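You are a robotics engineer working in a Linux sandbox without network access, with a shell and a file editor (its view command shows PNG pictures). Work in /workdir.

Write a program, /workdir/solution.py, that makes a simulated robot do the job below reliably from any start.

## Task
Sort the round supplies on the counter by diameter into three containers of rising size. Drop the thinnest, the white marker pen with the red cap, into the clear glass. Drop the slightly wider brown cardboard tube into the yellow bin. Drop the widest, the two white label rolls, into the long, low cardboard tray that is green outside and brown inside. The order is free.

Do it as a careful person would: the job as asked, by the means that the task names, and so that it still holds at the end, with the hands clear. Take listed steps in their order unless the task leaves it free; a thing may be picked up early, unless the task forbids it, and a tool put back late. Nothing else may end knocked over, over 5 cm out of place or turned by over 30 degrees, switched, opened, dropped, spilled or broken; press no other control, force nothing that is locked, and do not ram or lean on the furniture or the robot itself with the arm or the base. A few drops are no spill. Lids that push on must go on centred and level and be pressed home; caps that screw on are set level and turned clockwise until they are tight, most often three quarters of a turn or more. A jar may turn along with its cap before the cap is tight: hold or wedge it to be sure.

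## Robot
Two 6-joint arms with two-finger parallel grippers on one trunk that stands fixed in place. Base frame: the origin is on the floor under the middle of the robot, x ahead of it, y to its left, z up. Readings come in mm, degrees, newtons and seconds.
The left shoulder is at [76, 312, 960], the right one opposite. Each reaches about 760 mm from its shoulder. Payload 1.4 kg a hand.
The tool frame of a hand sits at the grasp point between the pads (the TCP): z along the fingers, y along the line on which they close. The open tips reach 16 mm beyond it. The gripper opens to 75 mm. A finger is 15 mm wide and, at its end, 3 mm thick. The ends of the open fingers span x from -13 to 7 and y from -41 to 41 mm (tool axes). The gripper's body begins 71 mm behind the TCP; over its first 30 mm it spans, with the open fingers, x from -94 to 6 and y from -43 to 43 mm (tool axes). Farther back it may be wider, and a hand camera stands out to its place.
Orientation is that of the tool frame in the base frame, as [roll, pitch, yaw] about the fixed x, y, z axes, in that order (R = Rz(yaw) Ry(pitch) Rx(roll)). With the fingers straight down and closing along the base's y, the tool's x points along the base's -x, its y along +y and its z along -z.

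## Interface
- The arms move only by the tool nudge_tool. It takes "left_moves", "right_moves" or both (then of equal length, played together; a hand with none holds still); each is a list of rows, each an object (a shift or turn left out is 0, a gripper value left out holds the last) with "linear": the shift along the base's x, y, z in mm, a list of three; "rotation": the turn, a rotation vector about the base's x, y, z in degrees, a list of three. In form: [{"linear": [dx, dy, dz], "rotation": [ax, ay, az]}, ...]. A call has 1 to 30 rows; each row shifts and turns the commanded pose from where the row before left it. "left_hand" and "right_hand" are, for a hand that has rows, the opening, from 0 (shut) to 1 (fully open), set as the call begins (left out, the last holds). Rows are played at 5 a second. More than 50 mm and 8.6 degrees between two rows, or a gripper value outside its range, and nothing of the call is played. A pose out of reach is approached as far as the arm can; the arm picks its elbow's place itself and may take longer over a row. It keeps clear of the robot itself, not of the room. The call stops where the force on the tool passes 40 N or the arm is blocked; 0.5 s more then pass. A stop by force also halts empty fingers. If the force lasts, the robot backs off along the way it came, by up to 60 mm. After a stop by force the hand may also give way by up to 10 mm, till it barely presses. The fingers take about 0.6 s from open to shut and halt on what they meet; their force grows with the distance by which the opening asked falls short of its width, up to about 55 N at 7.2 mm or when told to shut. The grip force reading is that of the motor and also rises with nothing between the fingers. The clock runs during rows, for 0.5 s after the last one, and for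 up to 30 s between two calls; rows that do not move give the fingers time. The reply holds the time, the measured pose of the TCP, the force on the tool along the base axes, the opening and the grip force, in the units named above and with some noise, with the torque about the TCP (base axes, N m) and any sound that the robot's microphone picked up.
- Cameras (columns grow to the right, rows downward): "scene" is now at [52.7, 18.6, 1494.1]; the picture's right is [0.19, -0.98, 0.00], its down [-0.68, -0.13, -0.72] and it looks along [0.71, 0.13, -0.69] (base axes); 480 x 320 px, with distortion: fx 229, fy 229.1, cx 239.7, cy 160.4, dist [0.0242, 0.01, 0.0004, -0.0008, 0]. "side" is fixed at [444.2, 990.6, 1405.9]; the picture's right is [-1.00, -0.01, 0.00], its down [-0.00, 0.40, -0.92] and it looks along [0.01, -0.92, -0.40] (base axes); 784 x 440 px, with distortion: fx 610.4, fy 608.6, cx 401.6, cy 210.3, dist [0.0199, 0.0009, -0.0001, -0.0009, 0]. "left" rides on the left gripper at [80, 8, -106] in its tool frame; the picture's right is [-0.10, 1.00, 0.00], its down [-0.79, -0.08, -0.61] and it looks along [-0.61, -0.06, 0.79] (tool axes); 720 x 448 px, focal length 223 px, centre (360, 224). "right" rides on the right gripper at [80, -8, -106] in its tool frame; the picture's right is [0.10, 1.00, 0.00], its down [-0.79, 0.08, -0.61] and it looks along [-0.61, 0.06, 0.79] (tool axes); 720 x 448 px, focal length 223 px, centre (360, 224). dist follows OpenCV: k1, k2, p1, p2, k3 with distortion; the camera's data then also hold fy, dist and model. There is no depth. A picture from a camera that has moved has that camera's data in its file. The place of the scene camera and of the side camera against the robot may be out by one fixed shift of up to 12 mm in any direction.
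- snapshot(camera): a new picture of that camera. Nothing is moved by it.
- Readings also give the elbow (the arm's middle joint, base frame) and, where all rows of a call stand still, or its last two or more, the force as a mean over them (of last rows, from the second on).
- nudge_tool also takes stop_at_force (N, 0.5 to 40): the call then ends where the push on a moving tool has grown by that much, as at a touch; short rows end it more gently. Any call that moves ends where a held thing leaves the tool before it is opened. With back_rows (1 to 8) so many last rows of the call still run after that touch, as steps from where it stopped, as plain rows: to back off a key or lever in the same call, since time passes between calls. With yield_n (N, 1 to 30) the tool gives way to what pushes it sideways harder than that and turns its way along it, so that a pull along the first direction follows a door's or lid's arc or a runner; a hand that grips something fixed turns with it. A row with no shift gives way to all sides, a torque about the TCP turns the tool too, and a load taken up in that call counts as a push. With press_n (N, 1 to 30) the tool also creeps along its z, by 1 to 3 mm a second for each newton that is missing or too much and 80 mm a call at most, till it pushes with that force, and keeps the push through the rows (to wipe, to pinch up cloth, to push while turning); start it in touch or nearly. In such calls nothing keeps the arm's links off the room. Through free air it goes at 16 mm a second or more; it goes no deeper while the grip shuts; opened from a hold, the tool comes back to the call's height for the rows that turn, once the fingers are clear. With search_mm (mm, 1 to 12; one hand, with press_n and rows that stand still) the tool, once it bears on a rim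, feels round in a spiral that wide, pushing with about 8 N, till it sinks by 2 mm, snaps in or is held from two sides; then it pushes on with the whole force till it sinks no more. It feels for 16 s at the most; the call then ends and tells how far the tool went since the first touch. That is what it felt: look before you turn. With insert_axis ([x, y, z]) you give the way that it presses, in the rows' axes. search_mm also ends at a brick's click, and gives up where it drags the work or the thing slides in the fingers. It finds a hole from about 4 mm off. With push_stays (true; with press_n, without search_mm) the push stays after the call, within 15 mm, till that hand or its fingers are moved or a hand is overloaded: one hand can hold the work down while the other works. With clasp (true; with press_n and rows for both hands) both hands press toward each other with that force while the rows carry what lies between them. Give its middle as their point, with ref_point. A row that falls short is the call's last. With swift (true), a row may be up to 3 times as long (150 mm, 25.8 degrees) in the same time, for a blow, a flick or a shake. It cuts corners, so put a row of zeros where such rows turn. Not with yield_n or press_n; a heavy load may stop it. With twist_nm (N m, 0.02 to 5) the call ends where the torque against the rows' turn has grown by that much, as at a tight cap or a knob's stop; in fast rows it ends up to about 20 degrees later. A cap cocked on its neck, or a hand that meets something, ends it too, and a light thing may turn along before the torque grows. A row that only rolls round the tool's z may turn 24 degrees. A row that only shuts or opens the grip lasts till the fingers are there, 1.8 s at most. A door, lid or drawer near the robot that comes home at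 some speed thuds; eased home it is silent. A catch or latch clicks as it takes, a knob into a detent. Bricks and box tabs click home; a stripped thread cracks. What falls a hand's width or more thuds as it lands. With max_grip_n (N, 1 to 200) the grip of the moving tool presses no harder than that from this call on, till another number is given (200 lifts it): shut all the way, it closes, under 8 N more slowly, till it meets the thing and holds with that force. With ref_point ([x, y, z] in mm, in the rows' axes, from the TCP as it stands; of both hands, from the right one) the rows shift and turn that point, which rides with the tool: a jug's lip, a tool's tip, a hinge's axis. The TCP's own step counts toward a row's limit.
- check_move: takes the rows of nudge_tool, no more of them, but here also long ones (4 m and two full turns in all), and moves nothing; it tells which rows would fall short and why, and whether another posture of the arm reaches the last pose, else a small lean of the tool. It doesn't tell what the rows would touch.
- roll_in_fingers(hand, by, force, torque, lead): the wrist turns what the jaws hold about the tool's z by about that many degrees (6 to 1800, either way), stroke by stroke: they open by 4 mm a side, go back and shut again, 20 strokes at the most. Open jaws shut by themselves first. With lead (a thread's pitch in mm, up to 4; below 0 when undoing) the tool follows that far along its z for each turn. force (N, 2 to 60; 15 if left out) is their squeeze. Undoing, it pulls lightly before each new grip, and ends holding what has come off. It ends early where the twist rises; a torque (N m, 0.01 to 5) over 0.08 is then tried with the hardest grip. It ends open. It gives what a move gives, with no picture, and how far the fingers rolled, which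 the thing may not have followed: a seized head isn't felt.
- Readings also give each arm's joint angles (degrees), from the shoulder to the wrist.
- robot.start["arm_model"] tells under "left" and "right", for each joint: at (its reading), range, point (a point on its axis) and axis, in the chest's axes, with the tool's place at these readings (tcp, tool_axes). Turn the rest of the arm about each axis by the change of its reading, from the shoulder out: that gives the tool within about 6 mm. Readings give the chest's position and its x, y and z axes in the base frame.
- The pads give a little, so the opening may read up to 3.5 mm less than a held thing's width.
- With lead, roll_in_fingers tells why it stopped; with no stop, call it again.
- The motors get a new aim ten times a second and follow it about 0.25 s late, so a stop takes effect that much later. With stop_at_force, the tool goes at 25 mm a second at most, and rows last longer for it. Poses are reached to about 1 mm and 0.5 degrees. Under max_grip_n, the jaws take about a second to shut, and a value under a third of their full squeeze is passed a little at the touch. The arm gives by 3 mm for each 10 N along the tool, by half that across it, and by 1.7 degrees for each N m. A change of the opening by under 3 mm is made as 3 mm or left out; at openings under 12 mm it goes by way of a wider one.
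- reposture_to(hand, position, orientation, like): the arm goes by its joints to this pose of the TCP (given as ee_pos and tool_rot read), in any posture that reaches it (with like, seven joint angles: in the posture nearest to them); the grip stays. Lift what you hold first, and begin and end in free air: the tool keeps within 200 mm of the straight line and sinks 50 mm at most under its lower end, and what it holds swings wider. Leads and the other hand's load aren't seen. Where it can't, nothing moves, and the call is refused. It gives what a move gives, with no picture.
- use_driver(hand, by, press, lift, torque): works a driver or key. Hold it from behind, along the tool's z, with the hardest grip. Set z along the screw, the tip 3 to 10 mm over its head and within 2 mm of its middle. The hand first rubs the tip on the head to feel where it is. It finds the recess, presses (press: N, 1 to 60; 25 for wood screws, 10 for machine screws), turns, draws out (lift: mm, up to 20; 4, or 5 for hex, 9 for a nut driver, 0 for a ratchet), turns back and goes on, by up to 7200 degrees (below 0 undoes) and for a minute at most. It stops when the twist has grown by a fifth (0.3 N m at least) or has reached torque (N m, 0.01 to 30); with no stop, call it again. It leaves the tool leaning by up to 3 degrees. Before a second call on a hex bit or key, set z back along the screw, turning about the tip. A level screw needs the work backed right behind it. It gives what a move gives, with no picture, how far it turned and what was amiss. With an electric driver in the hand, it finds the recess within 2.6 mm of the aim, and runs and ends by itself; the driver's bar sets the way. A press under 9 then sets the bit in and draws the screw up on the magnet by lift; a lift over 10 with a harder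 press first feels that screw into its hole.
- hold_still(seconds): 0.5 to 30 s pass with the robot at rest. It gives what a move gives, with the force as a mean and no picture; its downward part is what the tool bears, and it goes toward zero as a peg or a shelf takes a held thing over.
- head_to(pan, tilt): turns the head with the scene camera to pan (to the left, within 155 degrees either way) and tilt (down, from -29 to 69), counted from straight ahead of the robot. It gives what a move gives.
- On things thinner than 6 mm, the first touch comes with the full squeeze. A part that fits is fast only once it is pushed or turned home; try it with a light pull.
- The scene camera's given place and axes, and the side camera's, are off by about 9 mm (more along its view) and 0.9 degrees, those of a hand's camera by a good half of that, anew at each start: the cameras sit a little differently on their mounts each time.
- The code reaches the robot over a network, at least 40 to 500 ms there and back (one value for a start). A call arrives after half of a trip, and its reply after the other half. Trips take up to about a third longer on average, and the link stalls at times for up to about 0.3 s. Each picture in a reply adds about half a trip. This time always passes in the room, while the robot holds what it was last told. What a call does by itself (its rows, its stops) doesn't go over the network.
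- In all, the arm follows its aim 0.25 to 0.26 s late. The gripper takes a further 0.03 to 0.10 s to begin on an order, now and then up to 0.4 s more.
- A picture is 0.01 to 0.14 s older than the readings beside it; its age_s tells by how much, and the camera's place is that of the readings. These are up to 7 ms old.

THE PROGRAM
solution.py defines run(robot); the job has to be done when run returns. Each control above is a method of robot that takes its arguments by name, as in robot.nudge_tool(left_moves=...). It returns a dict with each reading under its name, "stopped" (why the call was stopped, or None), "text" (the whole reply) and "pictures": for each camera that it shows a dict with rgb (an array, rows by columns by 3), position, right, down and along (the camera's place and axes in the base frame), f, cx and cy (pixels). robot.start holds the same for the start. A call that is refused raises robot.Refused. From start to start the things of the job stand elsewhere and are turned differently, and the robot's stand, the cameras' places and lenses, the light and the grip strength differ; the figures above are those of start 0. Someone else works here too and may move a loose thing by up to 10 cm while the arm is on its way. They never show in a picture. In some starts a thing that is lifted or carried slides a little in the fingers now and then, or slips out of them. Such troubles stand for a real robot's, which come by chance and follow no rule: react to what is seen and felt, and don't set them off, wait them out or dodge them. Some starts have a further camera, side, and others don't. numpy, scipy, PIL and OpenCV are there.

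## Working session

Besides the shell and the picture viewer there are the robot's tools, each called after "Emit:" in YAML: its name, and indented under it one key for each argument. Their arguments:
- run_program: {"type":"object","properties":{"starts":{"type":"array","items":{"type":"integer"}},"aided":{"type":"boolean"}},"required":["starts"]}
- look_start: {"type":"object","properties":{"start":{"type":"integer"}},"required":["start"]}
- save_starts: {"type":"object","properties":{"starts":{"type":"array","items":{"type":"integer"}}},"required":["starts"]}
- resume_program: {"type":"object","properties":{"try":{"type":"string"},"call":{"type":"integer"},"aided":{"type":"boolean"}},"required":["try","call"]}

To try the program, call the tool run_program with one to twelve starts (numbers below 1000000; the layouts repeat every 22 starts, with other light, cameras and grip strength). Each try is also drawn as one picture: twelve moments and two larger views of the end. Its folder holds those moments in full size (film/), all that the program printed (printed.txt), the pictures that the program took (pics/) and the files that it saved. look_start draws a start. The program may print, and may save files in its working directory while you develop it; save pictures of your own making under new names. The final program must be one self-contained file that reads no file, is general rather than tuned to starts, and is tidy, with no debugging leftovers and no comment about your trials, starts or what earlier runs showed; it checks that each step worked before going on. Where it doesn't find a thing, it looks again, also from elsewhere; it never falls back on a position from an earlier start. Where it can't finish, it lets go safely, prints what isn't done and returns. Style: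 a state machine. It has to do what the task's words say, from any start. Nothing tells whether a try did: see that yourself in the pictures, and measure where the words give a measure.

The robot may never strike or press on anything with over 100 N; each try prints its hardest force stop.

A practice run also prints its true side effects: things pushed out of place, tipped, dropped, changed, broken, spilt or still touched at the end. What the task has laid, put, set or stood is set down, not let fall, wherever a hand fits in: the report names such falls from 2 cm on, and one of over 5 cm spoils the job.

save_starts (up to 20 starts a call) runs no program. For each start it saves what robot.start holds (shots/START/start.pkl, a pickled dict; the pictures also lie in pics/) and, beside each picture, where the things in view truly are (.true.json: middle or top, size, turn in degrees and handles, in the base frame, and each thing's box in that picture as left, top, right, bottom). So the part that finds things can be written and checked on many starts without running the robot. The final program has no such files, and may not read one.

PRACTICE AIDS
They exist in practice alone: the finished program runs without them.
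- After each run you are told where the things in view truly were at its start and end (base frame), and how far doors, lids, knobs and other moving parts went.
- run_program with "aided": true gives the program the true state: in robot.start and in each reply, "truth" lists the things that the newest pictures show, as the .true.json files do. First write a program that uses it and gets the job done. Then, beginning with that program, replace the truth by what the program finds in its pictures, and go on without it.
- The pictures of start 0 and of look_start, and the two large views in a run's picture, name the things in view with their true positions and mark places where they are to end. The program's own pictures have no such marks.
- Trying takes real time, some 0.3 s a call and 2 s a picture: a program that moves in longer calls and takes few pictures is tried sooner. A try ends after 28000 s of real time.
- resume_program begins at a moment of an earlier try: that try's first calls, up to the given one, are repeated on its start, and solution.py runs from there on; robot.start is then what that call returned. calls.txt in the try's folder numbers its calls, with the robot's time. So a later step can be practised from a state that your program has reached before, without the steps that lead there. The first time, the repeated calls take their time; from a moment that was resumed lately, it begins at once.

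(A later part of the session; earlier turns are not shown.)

Emit:
run_program:
  starts: [10,11,12,14,15,16,17,18,19,20]
  aided: true

```text
start 10: the program ran to its end; ended at 238 s after 126 calls; force stops 0; side effects: none; picture: runs/013_start10/film.png
truly, at the start (base frame, mm): marker pen middle [547.0, 300.0, 869.0], turned 9.0 degrees; water glass middle [540.0, 184.0, 906.0], turned -36.0 degrees; spent label core middle [472.0, 61.0, 887.0], turned -117.0 degrees; returns bin middle [646.0, 2.0, 902.0], turned -1.0 degrees; label roll middle [454.0, -333.0, 887.0], turned -60.0 degrees; lip balm tray top [610.0, -280.0, 862.0], turned -90.0 degrees; label roll middle [456.0, -178.0, 887.0], turned -149.0 degrees; lip balm tray middle [610.0, -280.0, 890.0], turned -90.0 degrees; price checker switch middle [706.0, 338.0, 899.0], turned to 12.0 degrees (shut -12.0, open 12.0); lemon swirl lid middle [750.0, 540.0, 883.0], turned -90.0 degrees; mint swirl lid middle [750.0, 465.0, 883.0], turned -90.0 degrees; mint lip balm middle [750.0, 655.0, 877.0], turned -85.0 degrees; void key middle [706.0, 260.0, 898.0], slid to -0.0 (shut 0.0, open 3.0); left counter cupboard door middle [479.0, 349.0, 491.0], turned to 0.0 degrees (shut 0.0, open 108.0)
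truly, at the end (base frame, mm): marker pen middle [549.0, 163.0, 938.0], turned -55.0 degrees; water glass middle [540.0, 184.0, 906.0], turned -36.0 degrees; spent label core middle [633.0, 24.0, 890.0], turned -99.0 degrees; returns bin middle [646.0, 2.0, 902.0], turned -1.0 degrees; label roll middle [616.0, -353.0, 890.0], turned -53.0 degrees; lip balm tray top [610.0, -280.0, 862.0], turned -90.0 degrees; label roll middle [616.0, -211.0, 890.0], turned -165.0 degrees; lip balm tray middle [610.0, -280.0, 890.0], turned -90.0 degrees; cash box key middle [722.0, -480.0, 946.0], turned to 0.0 degrees (shut 0.0, open 90.0); price checker switch middle [706.0, 338.0, 899.0], turned to 12.0 degrees (shut -12.0, open 12.0); void key middle [706.0, 260.0, 898.0], slid to -0.0 (shut 0.0, open 3.0); mint swirl lid middle [750.0, 465.0, 883.0], turned -90.0 degrees; mint lip balm tester middle [750.0, 465.0, 866.0], turned -90.0 degrees; cash box lid middle [787.0, -480.0, 950.0], turned to -0.0 degrees (shut 0.0, open 105.0); lemon swirl lid middle [750.0, 540.0, 883.0], turned -90.0 degrees; clear key middle [706.0, 200.0, 898.0], slid to -0.0 (shut 0.0, open 3.0)
truly, parts that move: price checker switch turns from -12 (shut) to 12 (open) degrees: 12 at the start, 12 to 12 on the way, 12 at the end; void key slides from 0 (shut) to 3 (open) mm: -0 at the start, -0 to -0 on the way, -0 at the end; left counter cupboard door turns from 0 (shut) to 108 (open) degrees: 0 at the start, 0 to 0 on the way, 0 at the end; clear key slides from 0 (shut) to 3 (open) mm: -0 at the start, -0 to -0 on the way, -0 at the end; cash box key turns from 0 (shut) to 90 (open) degrees: 0 at the start, 0 to 0 on the way, 0 at the end; print key slides from 0 (shut) to 3 (open) mm: -0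 at the start, -0 to -0 on the way, -0 at the end; cash box lid turns from 0 (shut) to 105 (open) degrees: -0 at the start, -0 to -0 on the way, -0 at the end; label printer lid turns from 0 (shut) to 110 (open) degrees: -0 at the start, -0 to -0 on the way, -0 at the end
Done: all supplies are in their containers.

start 11: the program ran to its end; ended at 233 s after 120 calls; force stops 0; side effects: none; picture: runs/013_start11/film.png
truly, at the start (base frame, mm): marker pen middle [470.0, 329.0, 869.0], turned 126.0 degrees; water glass middle [600.0, 205.0, 906.0], turned -164.0 degrees; spent label core middle [474.0, -82.0, 887.0], turned -107.0 degrees; returns bin middle [640.0, -60.0, 902.0], turned -90.0 degrees; label roll middle [482.0, -304.0, 887.0], turned -12.0 degrees; lip balm tray top [610.0, -330.0, 862.0], turned -90.0 degrees; label roll middle [483.0, -185.0, 887.0], turned 66.0 degrees; lip balm tray middle [610.0, -330.0, 890.0], turned -90.0 degrees; mint lip balm middle [750.0, 605.0, 877.0], turned -85.0 degrees; top supply chest drawer middle [744.0, -420.0, 744.0], slid to 0.0 (shut 0.0, open 615.0); lemon swirl lid middle [750.0, 490.0, 883.0], turned -90.0 degrees; lemon lip balm tester middle [750.0, 490.0, 866.0], turned -90.0 degrees; cash box key middle [722.0, -530.0, 946.0], turned to 0.0 degrees (shut 0.0, open 90.0); mint swirl lid middle [750.0, 415.0, 883.0], turned -90.0 degrees; price checker switch middle [706.0, 288.0, 899.0], turned to 12.0 degrees (shut -12.0, open 12.0); stock card middle [820.0, -330.0, 860.0], turned -90.0 degrees
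truly, at the end (base frame, mm): marker pen middle [598.0, 200.0, 940.0], turned -27.0 degrees; water glass middle [600.0, 205.0, 906.0], turned -164.0 degrees; spent label core middle [623.0, -60.0, 890.0], turned -128.0 degrees; returns bin middle [640.0, -60.0, 902.0], turned -90.0 degrees; label roll middle [615.0, -261.0, 890.0], turned 0.0 degrees; lip balm tray top [610.0, -330.0, 862.0], turned -90.0 degrees; label roll middle [612.0, -400.0, 890.0], turned 47.0 degrees; lip balm tray middle [610.0, -330.0, 890.0], turned -90.0 degrees; cash box key middle [722.0, -530.0, 946.0], turned to 0.0 degrees (shut 0.0, open 90.0); price checker switch middle [706.0, 288.0, 899.0], turned to 12.0 degrees (shut -12.0, open 12.0); mint swirl lid middle [750.0, 415.0, 883.0], turned -90.0 degrees; lemon swirl lid middle [750.0, 490.0, 883.0], turned -90.0 degrees; lemon lip balm tester middle [750.0, 490.0, 866.0], turned -90.0 degrees; void key middle [706.0, 210.0, 898.0], slid to -0.0 (shut 0.0, open 3.0)
truly, parts that move: top supply chest drawer slides from 0 (shut) to 615 (open) mm: 0 at the start, 0 to 0 on the way, 0 at the end; cash box key turns from 0 (shut) to 90 (open) degrees: 0 at the start, 0 to 0 on the way, 0 at the end; price checker switch turns from -12 (shut) to 12 (open) degrees: 12 at the start, 12 to 12 on the way, 12 at the end; void key slides from 0 (shut) to 3 (open) mm: -0 at the start, -0 to -0 on the way, -0 at the end; clear key slides from 0 (shut) to 3 (open) mm: -0 at the start, -0 to -0 on the way, -0 at the end; print key slides from 0 (shut) to 3 (open) mm: -0 at the start, -0 to -0 on the way, -0 at the end; label printer lid turns from 0 (shut) to 110 (open) degrees: -0 at the start, -0 to -0 on the way, -0 at the end; right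 counter cupboard door turns from 0 (shut) to 108 (open) degrees: 0 at the start, 0 to 0 on the way, 0 at the end
Done: all supplies are in their containers.

start 12: the program ran to its end; ended at 234 s after 135 calls; force stops 0; side effects: none; picture: runs/013_start12/film.png
truly, at the start (base frame, mm): marker pen middle [609.0, 200.0, 869.0], turned -2.0 degrees; water glass middle [539.0, 116.0, 906.0], turned -110.0 degrees; spent label core middle [439.0, 31.0, 887.0], turned -20.0 degrees; returns bin middle [640.0, -60.0, 902.0], turned -90.0 degrees; label roll middle [469.0, -328.0, 887.0], turned -174.0 degrees; lip balm tray top [610.0, -330.0, 862.0], turned -90.0 degrees; label roll middle [481.0, -72.0, 887.0], turned -158.0 degrees; price checker switch middle [706.0, 288.0, 899.0], turned to 12.0 degrees (shut -12.0, open 12.0); lip balm tray middle [610.0, -330.0, 890.0], turned -90.0 degrees; void key middle [706.0, 210.0, 898.0], slid to -0.0 (shut 0.0, open 3.0); clear key middle [706.0, 150.0, 898.0], slid to -0.0 (shut 0.0, open 3.0); lemon swirl lid middle [750.0, 490.0, 883.0], turned -90.0 degrees; left counter cupboard door middle [479.0, 299.0, 491.0], turned to 0.0 degrees (shut 0.0, open 108.0)
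truly, at the end (base frame, mm): marker pen middle [532.0, 106.0, 932.0], turned 51.0 degrees; water glass middle [539.0, 116.0, 906.0], turned -110.0 degrees; spent label core middle [623.0, -59.0, 890.0], turned -36.0 degrees; returns bin middle [640.0, -60.0, 902.0], turned -90.0 degrees; label roll middle [608.0, -398.0, 890.0], turned -176.0 degrees; lip balm tray top [610.0, -330.0, 862.0], turned -90.0 degrees; label roll middle [615.0, -261.0, 890.0], turned 171.0 degrees; lip balm tray middle [610.0, -330.0, 890.0], turned -90.0 degrees; cash box key middle [722.0, -530.0, 946.0], turned to 0.0 degrees (shut 0.0, open 90.0); price checker switch middle [706.0, 288.0, 899.0], turned to 12.0 degrees (shut -12.0, open 12.0); mint swirl lid middle [750.0, 415.0, 883.0], turned -90.0 degrees; lemon swirl lid middle [750.0, 490.0, 883.0], turned -90.0 degrees; void key middle [706.0, 210.0, 898.0], slid to -0.0 (shut 0.0, open 3.0); lemon lip balm tester middle [750.0, 490.0, 866.0], turned -90.0 degrees
truly, parts that move: price checker switch turns from -12 (shut) to 12 (open) degrees: 12 at the start, 12 to 12 on the way, 12 at the end; void key slides from 0 (shut) to 3 (open) mm: -0 at the start, -0 to -0 on the way, -0 at the end; clear key slides from 0 (shut) to 3 (open) mm: -0 at the start, -0 to -0 on the way, -0 at the end; left counter cupboard door turns from 0 (shut) to 108 (open) degrees: 0 at the start, 0 to 0 on the way, 0 at the end; print key slides from 0 (shut) to 3 (open) mm: -0 at the start, -0 to -0 on the way, -0 at the end; cash box key turns from 0 (shut) to 90 (open) degrees: 0 at the start, 0 to 0 on the way, 0 at the end; right counter cupboard door turns from 0 (shut) to 108 (open) degrees: 0 at the start, 0 to 0 on the way, 0 at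 the end; label printer lid turns from 0 (shut) to 110 (open) degrees: -0 at the start, -0 to -0 on the way, -0 at the end
Done: all supplies are in their containers.

start 14: the program ran to its end; ended at 295 s after 134 calls; force stops 0; side effects: none; picture: runs/013_start14/film.png
truly, at the start (base frame, mm): marker pen middle [448.0, 253.0, 869.0], turned 82.0 degrees; water glass middle [597.0, 267.0, 906.0], turned 70.0 degrees; spent label core middle [456.0, 154.0, 887.0], turned -25.0 degrees; returns bin middle [640.0, 40.0, 902.0], turned -90.0 degrees; label roll middle [477.0, -183.0, 887.0], turned -177.0 degrees; lip balm tray top [610.0, -230.0, 862.0], turned -90.0 degrees; label roll middle [474.0, -10.0, 887.0], turned -167.0 degrees; lip balm tray middle [610.0, -230.0, 890.0], turned -90.0 degrees; void key middle [706.0, 310.0, 898.0], slid to -0.0 (shut 0.0, open 3.0); clear key middle [706.0, 250.0, 898.0], slid to -0.0 (shut 0.0, open 3.0); price checker switch middle [706.0, 388.0, 899.0], turned to 12.0 degrees (shut -12.0, open 12.0); cash box key middle [722.0, -430.0, 946.0], turned to 0.0 degrees (shut 0.0, open 90.0); top supply chest drawer middle [744.0, -320.0, 744.0], slid to 0.0 (shut 0.0, open 615.0); cash box middle [790.0, -430.0, 897.0], turned -90.0 degrees; mint swirl lid middle [750.0, 515.0, 883.0], turned -90.0 degrees; mint lip balm tester middle [750.0, 515.0, 866.0], turned -90.0 degrees
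truly, at the end (base frame, mm): marker pen middle [600.0, 266.0, 940.0], turned -17.0 degrees; water glass middle [597.0, 267.0, 906.0], turned 70.0 degrees; spent label core middle [619.0, 34.0, 890.0], turned -22.0 degrees; returns bin middle [640.0, 40.0, 902.0], turned -90.0 degrees; label roll middle [615.0, -298.0, 890.0], turned 175.0 degrees; lip balm tray top [610.0, -230.0, 862.0], turned -90.0 degrees; label roll middle [614.0, -161.0, 890.0], turned 161.0 degrees; lip balm tray middle [610.0, -230.0, 890.0], turned -90.0 degrees; price checker switch middle [706.0, 388.0, 899.0], turned to 12.0 degrees (shut -12.0, open 12.0); cash box key middle [722.0, -430.0, 946.0], turned to 0.0 degrees (shut 0.0, open 90.0); void key middle [706.0, 310.0, 898.0], slid to -0.0 (shut 0.0, open 3.0); clear key middle [706.0, 250.0, 898.0], slid to -0.0 (shut 0.0, open 3.0); mint swirl lid middle [750.0, 515.0, 883.0], turned -90.0 degrees; mint lip balm tester middle [750.0, 515.0, 866.0], turned -90.0 degrees; cash box lid middle [787.0, -430.0, 950.0], turned to -0.0 degrees (shut 0.0, open 105.0)
truly, parts that move: void key slides from 0 (shut) to 3 (open) mm: -0 at the start, -0 to -0 on the way, -0 at the end; clear key slides from 0 (shut) to 3 (open) mm: -0 at the start, -0 to -0 on the way, -0 at the end; price checker switch turns from -12 (shut) to 12 (open) degrees: 12 at the start, 12 to 12 on the way, 12 at the end; cash box key turns from 0 (shut) to 90 (open) degrees: 0 at the start, 0 to 0 on the way, 0 at the end; top supply chest drawer slides from 0 (shut) to 615 (open) mm: 0 at the start, 0 to 0 on the way, 0 at the end; cash box lid turns from 0 (shut) to 105 (open) degrees: -0 at the start, -0 to -0 on the way, -0 at the end; print key slides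 from 0 (shut) to 3 (open) mm: -0 at the start, -0 to -0 on the way, -0 at the end; right counter cupboard door turns from 0 (shut) to 108 (open) degrees: 0 at the start, 0 to 0 on the way, 0 at the end
The marker slipped out of the fingers.
Done: all supplies are in their containers.

start 15: the program ran to its end; ended at 264 s after 127 calls; force stops 0; side effects: none; picture: runs/013_start15/film.png
truly, at the start (base frame, mm): marker pen middle [428.0, 412.0, 869.0], turned 81.0 degrees; water glass middle [580.0, 239.0, 906.0], turned -159.0 degrees; spent label core middle [450.0, 50.0, 887.0], turned -27.0 degrees; returns bin middle [590.0, 40.0, 902.0], turned -90.0 degrees; label roll middle [424.0, -186.0, 887.0], turned 52.0 degrees; lip balm tray top [560.0, -230.0, 862.0], turned -90.0 degrees; label roll middle [415.0, -45.0, 887.0], turned 117.0 degrees; lip balm tray middle [560.0, -230.0, 890.0], turned -90.0 degrees; cash box key middle [672.0, -430.0, 946.0], turned to 0.0 degrees (shut 0.0, open 90.0); top supply chest drawer middle [694.0, -320.0, 744.0], slid to 0.0 (shut 0.0, open 615.0); cash box middle [740.0, -430.0, 897.0], turned -90.0 degrees; cash box lid middle [737.0, -430.0, 950.0], turned to -0.0 degrees (shut 0.0, open 105.0); stock card middle [770.0, -230.0, 860.0], turned -90.0 degrees; price checker switch middle [656.0, 388.0, 899.0], turned to 12.0 degrees (shut -12.0, open 12.0); lemon swirl lid middle [700.0, 590.0, 883.0], turned -90.0 degrees; mint swirl lid middle [700.0, 515.0, 883.0], turned -90.0 degrees
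truly, at the end (base frame, mm): marker pen middle [580.0, 241.0, 940.0], turned -39.0 degrees; water glass middle [580.0, 239.0, 906.0], turned -159.0 degrees; spent label core middle [567.0, 41.0, 890.0], turned -50.0 degrees; returns bin middle [590.0, 40.0, 902.0], turned -90.0 degrees; label roll middle [564.0, -158.0, 890.0], turned 40.0 degrees; lip balm tray top [560.0, -230.0, 862.0], turned -90.0 degrees; label roll middle [562.0, -300.0, 890.0], turned 90.0 degrees; cash box key middle [672.0, -430.0, 946.0], turned to 0.0 degrees (shut 0.0, open 90.0); lip balm tray middle [560.0, -230.0, 890.0], turned -90.0 degrees; price checker switch middle [656.0, 388.0, 899.0], turned to 12.0 degrees (shut -12.0, open 12.0); void key middle [656.0, 310.0, 898.0], slid to -0.0 (shut 0.0, open 3.0); clear key middle [656.0, 250.0, 898.0], slid to -0.0 (shut 0.0, open 3.0); cash box lid middle [737.0, -430.0, 950.0], turned to -0.0 degrees (shut 0.0, open 105.0); mint swirl lid middle [700.0, 515.0, 883.0], turned -90.0 degrees; mint lip balm tester middle [700.0, 515.0, 866.0], turned -90.0 degrees; cash box middle [740.0, -430.0, 897.0], turned -90.0 degrees
truly, parts that move: cash box key turns from 0 (shut) to 90 (open) degrees: 0 at the start, 0 to 0 on the way, 0 at the end; top supply chest drawer slides from 0 (shut) to 615 (open) mm: 0 at the start, 0 to 0 on the way, 0 at the end; cash box lid turns from 0 (shut) to 105 (open) degrees: -0 at the start, -0 to -0 on the way, -0 at the end; price checker switch turns from -12 (shut) to 12 (open) degrees: 12 at the start, 12 to 12 on the way, 12 at the end; clear key slides from 0 (shut) to 3 (open) mm: -0 at the start, -0 to -0 on the way, -0 at the end; void key slides from 0 (shut) to 3 (open) mm: -0 at the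 start, -0 to -0 on the way, -0 at the end; print key slides from 0 (shut) to 3 (open) mm: -0 at the start, -0 to -0 on the way, -0 at the end; label printer lid turns from 0 (shut) to 110 (open) degrees: -0 at the start, -0 to -0 on the way, -0 at the end
Done: all supplies are in their containers.

start 16: the program ran to its end; ended at 267 s after 122 calls; force stops 0; side effects: none; picture: runs/013_start16/film.png
truly, at the start (base frame, mm): marker pen middle [490.0, 161.0, 869.0], turned 98.0 degrees; water glass middle [587.0, 154.0, 906.0], turned -110.0 degrees; spent label core middle [448.0, -42.0, 887.0], turned -164.0 degrees; returns bin middle [590.0, -10.0, 902.0], turned -90.0 degrees; label roll middle [423.0, -285.0, 887.0], turned -115.0 degrees; lip balm tray top [560.0, -280.0, 862.0], turned -90.0 degrees; label roll middle [430.0, -110.0, 887.0], turned -90.0 degrees; lip balm tray middle [560.0, -280.0, 890.0], turned -90.0 degrees; price checker switch middle [656.0, 338.0, 899.0], turned to 12.0 degrees (shut -12.0, open 12.0); void key middle [656.0, 260.0, 898.0], slid to -0.0 (shut 0.0, open 3.0); clear key middle [656.0, 200.0, 898.0], slid to -0.0 (shut 0.0, open 3.0); mint swirl lid middle [700.0, 465.0, 883.0], turned -90.0 degrees; lemon swirl lid middle [700.0, 540.0, 883.0], turned -90.0 degrees; lemon lip balm tester middle [700.0, 540.0, 866.0], turned -90.0 degrees; left counter cupboard door middle [429.0, 349.0, 491.0], turned to 0.0 degrees (shut 0.0, open 108.0); cash box key middle [672.0, -480.0, 946.0], turned to 0.0 degrees (shut 0.0, open 90.0)
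truly, at the end (base frame, mm): marker pen middle [583.0, 151.0, 940.0], turned 4.0 degrees; water glass middle [587.0, 154.0, 906.0], turned -110.0 degrees; spent label core middle [572.0, -12.0, 890.0], turned -138.0 degrees; returns bin middle [590.0, -10.0, 902.0], turned -90.0 degrees; label roll middle [562.0, -347.0, 890.0], turned -115.0 degrees; lip balm tray top [560.0, -280.0, 862.0], turned -90.0 degrees; label roll middle [564.0, -211.0, 890.0], turned -118.0 degrees; lip balm tray middle [560.0, -280.0, 890.0], turned -90.0 degrees; cash box key middle [672.0, -480.0, 946.0], turned to 0.0 degrees (shut 0.0, open 90.0); price checker switch middle [656.0, 338.0, 899.0], turned to 12.0 degrees (shut -12.0, open 12.0); void key middle [656.0, 260.0, 898.0], slid to -0.0 (shut 0.0, open 3.0); mint swirl lid middle [700.0, 465.0, 883.0], turned -90.0 degrees; mint lip balm tester middle [700.0, 465.0, 866.0], turned -90.0 degrees; cash box lid middle [737.0, -480.0, 950.0], turned to -0.0 degrees (shut 0.0, open 105.0); lemon swirl lid middle [700.0, 540.0, 883.0], turned -90.0 degrees; clear key middle [656.0, 200.0, 898.0], slid to -0.0 (shut 0.0, open 3.0)
truly, parts that move: price checker switch turns from -12 (shut) to 12 (open) degrees: 12 at the start, 12 to 12 on the way, 12 at the end; void key slides from 0 (shut) to 3 (open) mm: -0 at the start, -0 to -0 on the way, -0 at the end; clear key slides from 0 (shut) to 3 (open) mm: -0 at the start, -0 to -0 on the way, -0 at the end; left counter cupboard door turns from 0 (shut) to 108 (open) degrees: 0 at the start, 0 to 0 on the way, 0 at the end; cash box key turns from 0 (shut) to 90 (open) degrees: 0 at the start, 0 to 0 on the way, 0 at the end; print key slides from 0 (shut) to 3 (open) mm: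 -0 at the start, -0 to -0 on the way, -0 at the end; cash box lid turns from 0 (shut) to 105 (open) degrees: -0 at the start, -0 to -0 on the way, -0 at the end; label printer lid turns from 0 (shut) to 110 (open) degrees: -0 at the start, -0 to -0 on the way, -0 at the end
Done: all supplies are in their containers.

start 17: the program ran to its end; ended at 230 s after 125 calls; force stops 0; side effects: none; picture: runs/013_start17/film.png
truly, at the start (base frame, mm): marker pen middle [539.0, 239.0, 869.0], turned -80.0 degrees; water glass middle [634.0, 259.0, 906.0], turned -46.0 degrees; spent label core middle [516.0, 65.0, 887.0], turned 51.0 degrees; returns bin middle [680.0, 33.0, 902.0], turned 86.0 degrees; label roll middle [521.0, -332.0, 887.0], turned 95.0 degrees; lip balm tray top [660.0, -280.0, 862.0], turned -90.0 degrees; label roll middle [524.0, -134.0, 887.0], turned 25.0 degrees; lip balm tray middle [660.0, -280.0, 890.0], turned -90.0 degrees; price checker switch middle [756.0, 338.0, 899.0], turned to 12.0 degrees (shut -12.0, open 12.0); void key middle [756.0, 260.0, 898.0], slid to -0.0 (shut 0.0, open 3.0); clear key middle [756.0, 200.0, 898.0], slid to -0.0 (shut 0.0, open 3.0); left counter cupboard door middle [529.0, 349.0, 491.0], turned to 0.0 degrees (shut 0.0, open 108.0); cash box key middle [772.0, -480.0, 946.0], turned to 0.0 degrees (shut 0.0, open 90.0); top supply chest drawer middle [794.0, -370.0, 744.0], slid to 0.0 (shut 0.0, open 615.0); mint swirl lid middle [800.0, 465.0, 883.0], turned -90.0 degrees
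truly, at the end (base frame, mm): marker pen middle [635.0, 257.0, 940.0], turned 10.0 degrees; water glass middle [634.0, 259.0, 906.0], turned -46.0 degrees; spent label core middle [657.0, 40.0, 890.0], turned 59.0 degrees; returns bin middle [680.0, 33.0, 902.0], turned 86.0 degrees; label roll middle [670.0, -346.0, 890.0], turned 102.0 degrees; lip balm tray top [660.0, -280.0, 862.0], turned -90.0 degrees; label roll middle [665.0, -209.0, 890.0], turned 7.0 degrees; lip balm tray middle [660.0, -280.0, 890.0], turned -90.0 degrees; cash box key middle [772.0, -480.0, 946.0], turned to 0.0 degrees (shut 0.0, open 90.0); price checker switch middle [756.0, 338.0, 899.0], turned to 12.0 degrees (shut -12.0, open 12.0)
truly, parts that move: price checker switch turns from -12 (shut) to 12 (open) degrees: 12 at the start, 12 to 12 on the way, 12 at the end; void key slides from 0 (shut) to 3 (open) mm: -0 at the start, -0 to -0 on the way, -0 at the end; clear key slides from 0 (shut) to 3 (open) mm: -0 at the start, -0 to -0 on the way, -0 at the end; left counter cupboard door turns from 0 (shut) to 108 (open) degrees: 0 at the start, 0 to 0 on the way, 0 at the end; cash box key turns from 0 (shut) to 90 (open) degrees: 0 at the start, 0 to 0 on the way, 0 at the end; top supply chest drawer slides from 0 (shut) to 615 (open) mm: 0 at the start, 0 to 0 on the way, 0 at the end; print key slides from 0 (shut) to 3 (open) mm: -0 at the start, -0 to -0 on the way, -0 at the end; label printer lid turns from 0 (shut) to 110 (open) degrees: -0 at the start, -0 to -0 on the way, -0 at the end
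Done: all supplies are in their containers.

start 18: the program ran to its end; ended at 263 s after 133 calls; force stops 0; side effects: none; picture: runs/013_start18/film.png
truly, at the start (base frame, mm): marker pen middle [458.0, 372.0, 869.0], turned 167.0 degrees; water glass middle [563.0, 276.0, 906.0], turned -28.0 degrees; spent label core middle [414.0, 25.0, 887.0], turned -92.0 degrees; returns bin middle [579.0, 2.0, 902.0], turned -89.0 degrees; label roll middle [412.0, -257.0, 887.0], turned 60.0 degrees; lip balm tray top [560.0, -280.0, 862.0], turned -90.0 degrees; label roll middle [418.0, -63.0, 887.0], turned 169.0 degrees; lip balm tray middle [560.0, -280.0, 890.0], turned -90.0 degrees; mint lip balm middle [700.0, 655.0, 877.0], turned -85.0 degrees; lemon swirl lid middle [700.0, 540.0, 883.0], turned -90.0 degrees; mint swirl lid middle [700.0, 465.0, 883.0], turned -90.0 degrees; price checker switch middle [656.0, 338.0, 899.0], turned to 12.0 degrees (shut -12.0, open 12.0); cash box key middle [672.0, -480.0, 946.0], turned to 0.0 degrees (shut 0.0, open 90.0); top supply chest drawer middle [694.0, -370.0, 744.0], slid to 0.0 (shut 0.0, open 615.0); lemon lip balm middle [705.0, 770.0, 877.0], turned -102.0 degrees; void key middle [656.0, 260.0, 898.0], slid to -0.0 (shut 0.0, open 3.0)
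truly, at the end (base frame, mm): marker pen middle [575.0, 292.0, 936.0], turned -134.0 degrees; water glass middle [563.0, 276.0, 906.0], turned -28.0 degrees; spent label core middle [560.0, -2.0, 890.0], turned -69.0 degrees; returns bin middle [580.0, 1.0, 902.0], turned -89.0 degrees; label roll middle [565.0, -212.0, 890.0], turned 55.0 degrees; lip balm tray top [560.0, -280.0, 862.0], turned -90.0 degrees; label roll middle [565.0, -352.0, 890.0], turned 136.0 degrees; lip balm tray middle [560.0, -280.0, 890.0], turned -90.0 degrees; cash box key middle [672.0, -480.0, 946.0], turned to 0.0 degrees (shut 0.0, open 90.0); price checker switch middle [656.0, 338.0, 899.0], turned to 12.0 degrees (shut -12.0, open 12.0); void key middle [656.0, 260.0, 898.0], slid to -0.0 (shut 0.0, open 3.0); mint swirl lid middle [700.0, 465.0, 883.0], turned -90.0 degrees; mint lip balm tester middle [700.0, 465.0, 866.0], turned -90.0 degrees; cash box lid middle [737.0, -480.0, 950.0], turned to -0.0 degrees (shut 0.0, open 105.0); lemon swirl lid middle [700.0, 540.0, 883.0], turned -90.0 degrees; lemon lip balm tester middle [700.0, 540.0, 866.0], turned -90.0 degrees
truly, parts that move: price checker switch turns from -12 (shut) to 12 (open) degrees: 12 at the start, 12 to 12 on the way, 12 at the end; cash box key turns from 0 (shut) to 90 (open) degrees: 0 at the start, 0 to 0 on the way, 0 at the end; top supply chest drawer slides from 0 (shut) to 615 (open) mm: 0 at the start, 0 to 0 on the way, 0 at the end; void key slides from 0 (shut) to 3 (open) mm: -0 at the start, -0 to -0 on the way, -0 at the end; clear key slides from 0 (shut) to 3 (open) mm: -0 at the start, -0 to -0 on the way, -0 at the end; print key slides from 0 (shut) to 3 (open) mm: -0 at the start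, -0 to -0 on the way, -0 at the end; cash box lid turns from 0 (shut) to 105 (open) degrees: -0 at the start, -0 to -0 on the way, -0 at the end; right counter cupboard door turns from 0 (shut) to 108 (open) degrees: 0 at the start, 0 to 0 on the way, 0 at the end
Done: all supplies are in their containers.

start 19: the program ran to its end; ended at 229 s after 120 calls; force stops 0; side effects: none; picture: runs/013_start19/film.png
truly, at the start (base frame, mm): marker pen middle [530.0, 318.0, 869.0], turned 104.0 degrees; water glass middle [626.0, 261.0, 906.0], turned 90.0 degrees; spent label core middle [438.0, 72.0, 887.0], turned -99.0 degrees; returns bin middle [640.0, -10.0, 902.0], turned -90.0 degrees; label roll middle [470.0, -247.0, 887.0], turned 178.0 degrees; lip balm tray top [610.0, -280.0, 862.0], turned -90.0 degrees; label roll middle [451.0, -130.0, 887.0], turned 127.0 degrees; lip balm tray middle [610.0, -280.0, 890.0], turned -90.0 degrees; lemon swirl lid middle [750.0, 540.0, 883.0], turned -90.0 degrees; lemon lip balm tester middle [750.0, 540.0, 866.0], turned -90.0 degrees; mint lip balm middle [750.0, 655.0, 877.0], turned -85.0 degrees; price checker switch middle [706.0, 338.0, 899.0], turned to 12.0 degrees (shut -12.0, open 12.0); mint swirl lid middle [750.0, 465.0, 883.0], turned -90.0 degrees; mint lip balm tester middle [750.0, 465.0, 866.0], turned -90.0 degrees
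truly, at the end (base frame, mm): marker pen middle [626.0, 257.0, 940.0], turned -5.0 degrees; water glass middle [626.0, 261.0, 906.0], turned 90.0 degrees; spent label core middle [617.0, -13.0, 890.0], turned -132.0 degrees; returns bin middle [640.0, -10.0, 902.0], turned -90.0 degrees; label roll middle [611.0, -348.0, 890.0], turned 173.0 degrees; lip balm tray top [610.0, -280.0, 862.0], turned -90.0 degrees; label roll middle [617.0, -211.0, 890.0], turned 106.0 degrees; lip balm tray middle [610.0, -280.0, 890.0], turned -90.0 degrees; cash box key middle [722.0, -480.0, 946.0], turned to 0.0 degrees (shut 0.0, open 90.0); price checker switch middle [706.0, 338.0, 899.0], turned to 12.0 degrees (shut -12.0, open 12.0); void key middle [706.0, 260.0, 898.0], slid to -0.0 (shut 0.0, open 3.0); mint swirl lid middle [750.0, 465.0, 883.0], turned -90.0 degrees; mint lip balm tester middle [750.0, 465.0, 866.0], turned -90.0 degrees; cash box lid middle [787.0, -480.0, 950.0], turned to -0.0 degrees (shut 0.0, open 105.0); lemon swirl lid middle [750.0, 540.0, 883.0], turned -90.0 degrees; clear key middle [706.0, 200.0, 898.0], slid to -0.0 (shut 0.0, open 3.0)
truly, parts that move: price checker switch turns from -12 (shut) to 12 (open) degrees: 12 at the start, 12 to 12 on the way, 12 at the end; clear key slides from 0 (shut) to 3 (open) mm: -0 at the start, -0 to -0 on the way, -0 at the end; void key slides from 0 (shut) to 3 (open) mm: -0 at the start, -0 to -0 on the way, -0 at the end; cash box key turns from 0 (shut) to 90 (open) degrees: 0 at the start, 0 to 0 on the way, 0 at the end; print key slides from 0 (shut) to 3 (open) mm: -0 at the start, -0 to -0 on the way, -0 at the end; cash box lid turns from 0 (shut) to 105 (open) degrees: -0 at the start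, -0 to -0 on the way, -0 at the end; right counter cupboard door turns from 0 (shut) to 108 (open) degrees: 0 at the start, 0 to 0 on the way, 0 at the end; label printer lid turns from 0 (shut) to 110 (open) degrees: -0 at the start, -0 to -0 on the way, -0 at the end
Done: all supplies are in their containers.

start 20: the program ran to its end; ended at 232 s after 122 calls; force stops 0; side effects: none; picture: runs/013_start20/film.png
truly, at the start (base frame, mm): marker pen middle [620.0, 344.0, 869.0], turned 150.0 degrees; water glass middle [652.0, 214.0, 906.0], turned -114.0 degrees; spent label core middle [484.0, 160.0, 887.0], turned 13.0 degrees; returns bin middle [690.0, 40.0, 902.0], turned -90.0 degrees; label roll middle [532.0, -208.0, 887.0], turned -80.0 degrees; lip balm tray top [660.0, -230.0, 862.0], turned -90.0 degrees; label roll middle [508.0, -33.0, 887.0], turned -178.0 degrees; lip balm tray middle [660.0, -230.0, 890.0], turned -90.0 degrees; void key middle [756.0, 310.0, 898.0], slid to -0.0 (shut 0.0, open 3.0); clear key middle [756.0, 250.0, 898.0], slid to -0.0 (shut 0.0, open 3.0); price checker switch middle [756.0, 388.0, 899.0], turned to 12.0 degrees (shut -12.0, open 12.0); cash box key middle [772.0, -430.0, 946.0], turned to 0.0 degrees (shut 0.0, open 90.0); top supply chest drawer middle [794.0, -320.0, 744.0], slid to 0.0 (shut 0.0, open 615.0); left counter cupboard door middle [529.0, 399.0, 491.0], turned to 0.0 degrees (shut 0.0, open 108.0)
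truly, at the end (base frame, mm): marker pen middle [630.0, 223.0, 938.0], turned 161.0 degrees; water glass middle [652.0, 214.0, 906.0], turned -114.0 degrees; spent label core middle [677.0, 34.0, 890.0], turned 22.0 degrees; returns bin middle [690.0, 40.0, 902.0], turned -90.0 degrees; label roll middle [664.0, -302.0, 890.0], turned -87.0 degrees; lip balm tray top [660.0, -230.0, 862.0], turned -90.0 degrees; label roll middle [661.0, -161.0, 890.0], turned 158.0 degrees; lip balm tray middle [660.0, -230.0, 890.0], turned -90.0 degrees; cash box key middle [772.0, -430.0, 946.0], turned to 0.0 degrees (shut 0.0, open 90.0); price checker switch middle [756.0, 388.0, 899.0], turned to 12.0 degrees (shut -12.0, open 12.0); void key middle [756.0, 310.0, 898.0], slid to -0.0 (shut 0.0, open 3.0)
truly, parts that move: void key slides from 0 (shut) to 3 (open) mm: -0 at the start, -0 to -0 on the way, -0 at the end; clear key slides from 0 (shut) to 3 (open) mm: -0 at the start, -0 to -0 on the way, -0 at the end; price checker switch turns from -12 (shut) to 12 (open) degrees: 12 at the start, 12 to 12 on the way, 12 at the end; cash box key turns from 0 (shut) to 90 (open) degrees: 0 at the start, 0 to 0 on the way, 0 at the end; top supply chest drawer slides from 0 (shut) to 615 (open) mm: 0 at the start, 0 to 0 on the way, 0 at the end; left counter cupboard door turns from 0 (shut) to 108 (open) degrees: 0 at the start, 0 to 0 on the way, 0 at the end; print key slides from 0 (shut) to 3 (open) mm: -0 at the start, -0 to -0 on the way, -0 at the end; cash box lid turns from 0 (shut) to 105 (open) degrees: -0 at the start, -0 to -0 on the way, -0 at the end
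Done: all supplies are in their containers.
```

```bash
cd /workdir && cp -r src old/src_v2 && python rep.py 013 && grep -n -B22 -A6 "LET_GO" runs/013_start14/out.txt | cut -c1-200; grep -n -B14 -A3 "LET_GO" runs/012_start1/out.txt | tail -22 | cut -c1-200
```

```text
013_start10 229s ok ok SURVEY CHOOSE APPROACH AIM GRIP LET_GO ok ok SURVEY CHOOSE FINISH | Done: all supplies are in their containers.
     track tube 0.82 bin 0.46 glass 0.50 roll 0.67 tray 0.44 marker 0.78 | min roll 0.49 | missing ["['tube']", "['marker']"]
013_start11 225s ok SURVEY CHOOSE APPROACH AIM CHOOSE APPROACH AIM GRIP LIFT CARRY ALIGN LOWER RELEASE VERIFY ok ok SURVEY CHOOSE FINISH | Done: all supplies are in their containers.
     track tube 0.77 roll 0.74 bin 0.45 tray 0.35 marker 0.83 glass 0.62 | min roll 0.51 glass 0.47 | missing ["['marker']"]
013_start12 227s ok SURVEY CHOOSE APPROACH AIM GRIP LIFT CARRY ALIGN CARRY ALIGN CARRY ALIGN LOWER RELEASE VERIFY SURVEY CHOOSE APPROACH AIM GRIP LIFT CARRY ALIGN CARRY ALIGN CARRY ALIGN LOWER RELEASE VERIFY ok SURVEY CHOOSE FINISH | Done: all supplies are in their containers.
     track tube 0.87 roll 0.72 bin 0.51 glass 0.46 tray 0.37 marker 0.73 | min roll 0.50 | missing []
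013_start14 287s ok ok ok SURVEY CHOOSE APPROACH AIM GRIP LIFT LET_GO ok SURVEY CHOOSE FINISH | The marker slipped out of the fingers. / Done: all supplies are in their containers.
     track tube 0.85 roll 0.62 bin 0.39 glass 0.52 tray 0.50 marker 0.82 | min glass 0.45 | missing ["['marker']"]
013_start15 256s ok SURVEY CHOOSE APPROACH AIM CHOOSE APPROACH AIM GRIP LIFT CARRY ALIGN LOWER RELEASE VERIFY ok ok SURVEY CHOOSE FINISH | Done: all supplies are in their containers.
     track tube 0.74 roll 0.70 bin 0.39 tray 0.37 marker 0.82 glass 0.69 | min glass 0.37 marker 0.51 marker* 0.33 | missing []
013_start16 258s ok ok ok ok SURVEY CHOOSE FINISH | Done: all supplies are in their containers.
     track tube 0.74 roll 0.66 bin 0.42 tray 0.38 marker 0.79 glass 0.62 | min roll 0.53 glass 0.41 | missing ["['marker']"]
013_start17 222s ok SURVEY CHOOSE APPROACH AIM GRIP LIFT CARRY ALIGN CARRY ALIGN CARRY ALIGN CARRY ALIGN LOWER RELEASE VERIFY ok ok SURVEY CHOOSE FINISH | Done: all supplies are in their containers.
     track tube 0.81 bin 0.58 roll 0.67 tray 0.37 marker 0.80 glass 0.64 | min glass 0.40 tube* 0.49 marker* 0.35 | missing ["['tube']"]
013_start18 256s ok ok ok ok SURVEY CHOOSE SURVEY CHOOSE FINISH | Done: all supplies are in their containers.
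     track tube 0.80 roll 0.72 bin 0.37 tray 0.42 marker 0.72 glass 0.36 | min roll 0.52 glass 0.45 marker 0.45 | missing ["['marker']", "['glass']"]
013_start19 222s ok ok ok ok SURVEY CHOOSE FINISH | Done: all supplies are in their containers.
     track tube 0.85 bin 0.43 roll 0.68 tray 0.34 marker 0.75 glass 0.55 | min glass 0.42 marker* 0.38 | missing []
013_start20 225s ok ok ok ok SURVEY CHOOSE FINISH | Done: all supplies are in their containers.
     track tube 0.84 bin 0.34 glass 0.42 roll 0.52 tray 0.36 marker 0.60 | min glass 0.51 marker* 0.44 | missing []
103-     move 73mm 1deg left [0.6 0.7 5.7] 0.4 F [-6.0, -1.7, -1.3] 
104-168 RELEASE
105-     move 67mm 0deg left [  2.4   0.4 -12.7] 0.3 F [-0.3, -1.0, -2.1] 
106-172 VERIFY
107-     roll* 0.83 [ 6.4 -1.1 -3.1] | tube* 0.79 [ 4.9 -1.  -1.6] | tray 0.73 [4.3 0.3] | bin 0.70 [ 3.1 -1.8] | marker 0.66 [-1.4 -0.7  2.7] | glass 0.56 [ 4.  -2.4] | roll* 0.78 [-0.9  0.8  1.6]  c
108-172 SURVEY
109-     roll* 0.82 [ 5.1 -1.9 -2.4] | roll* 0.82 [  3.2  -1.8 -74.3] | tube* 0.80 [ 5.7 -1.9 -1.6] | tray 0.72 [ 3.4 -0.1] | bin 0.69 [ 4.  -1.7] | marker 0.68 [-1.1  0.6  3.4] | glass 0.57 [-3.4 -2.
110-180 CHOOSE
111-     marker left [446.9 253.6 872.4] cost 1.8 tilt -5 cpu 0.9
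112-180 APPROACH
113-     move 102mm 101deg left [-0.5  0.9  2.6] 1.2 F [-3.8, 1.7, -0.3] 
114-     move 3mm 1deg left [ 0.1 -0.9 -0.3] 0.5 F [1.3, -0.1, 1.1] 
115-197 AIM
116-     track marker hid 0.00 ('0.82', 'moved 3.1', 'err', '[ 0.5 -0.2  1.5]')
117-     track bin hid 0.34 ('0.65', 'moved 2.9', 'err', '[ 3.1 -3.7]')
118-     track glass hid 0.41 ('0.52', 'moved 4.4', 'err', '[ 0.9 -3. ]')
119-197 GRIP
120-     move 69mm 1deg left [ 1.1 -1.   1.9] 0.6 F [-0.1, 0.9, 0.8] 
121-     move 2mm 1deg left [ 2.1 -0.6 -0.6] 0.2 F [0.3, -0.4, 1.4] 
122-     gap 16.2 tcp [446.1 218.3 876.4]
123-207 LIFT
124-     move 73mm 0deg left [ -3.4   1.4 -15. ] 1.5 F [0.6, 0.4, -0.5] STOPPED
125:211 LET_GO
126-     move 14mm 0deg left [ 1.2 -0.1  0.8] 0.1 F [-2.2, 0.9, -0.9] 
127-216 SURVEY
128-     roll* 0.83 [ 4.6 -0.  -2. ] | roll* 0.82 [ 5.4  1.  -2.7] | tube* 0.78 [ 6.6  0.6 -1.7] | tray 0.72 [3.  2.6] | bin 0.68 [2.7 0.2] | marker 0.64 [-1.1 -0.   3.1] | glass 0.54 [ 1.  -1.3]  cpu
129-225 CHOOSE
130-     marker left [444.9 253.  872.1] cost 1.7 tilt -5 cpu 0.9
131-225 APPROACH
105-     move 73mm 0deg left [ -1.3  -1.7 -19.1] 1.7 F [-0.1, -0.7, -2.9] 
106-166 SURVEY
107-     tube 0.86 [ 3.5 -0.7 -1.1] | roll 0.78 [ 2.5 -0.2 -0.1] | tray 0.75 [ 4.9 -2.9] | roll 0.74 [ 3.2 -1.3 -2.1] | bin 0.68 [ 4.1 -1.8] | marker 0.65 [-1.   0.3  0.9] | glass 0.51 [-4.3 -1.7]  cp
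--
242-342 APPROACH
243-     move 127mm 93deg left [-3.  -0.5  5.4] 0.9 F [-3.0, 0.5, -0.1] 
244-     move 6mm 1deg left [-0.4  0.5  0.1] 0.3 F [-4.1, 1.9, -1.4] 
245-353 AIM
246-     track marker hid 0.00 ('0.80', 'moved 1.3', 'err', '[-1.3  1.6  0.1]')
247-353 GRIP
248-     move 70mm 0deg left [ 1.  -2.1  3.4] 0.7 F [0.2, 0.1, 1.5] 
249-     move 4mm 1deg left [ 0.3 -1.1 -1.5] 0.4 F [-1.5, 0.1, 2.1] 
250-     gap 15.9 tcp [503.2 227.6 879.7]
251-361 LIFT
252-     move 72mm 0deg left [ -0.2   1.9 -13.6] 1.8 F [-0.3, -1.1, -2.3] 
253-363 CARRY
254-     load 0.77 d=2.6 [35.6  0.1 12.6] ang 85 err [-0.5  3.4  2.1] gap 15.9
255-     move 191mm 143deg left [ -55.3  -50.4 -113.4] 79.1 F [0.2, 0.0, 0.0] STOPPED
256:368 LET_GO
257-370 SURVEY
258-     roll* 0.80 [ 3.4 -0.3 -0.4] | tray 0.79 [ 4.5 -0.8] | roll* 0.77 [ 2.7  0.8 -0.2] | tube* 0.73 [ 7.7  0.5 -4.4] | bin 0.67 [ 2.4 -1.8] | marker 0.64 [-0.4 -1.6  0.9] | glass 0.53 [-6.7 -3.3] 
259-377 CHOOSE
```

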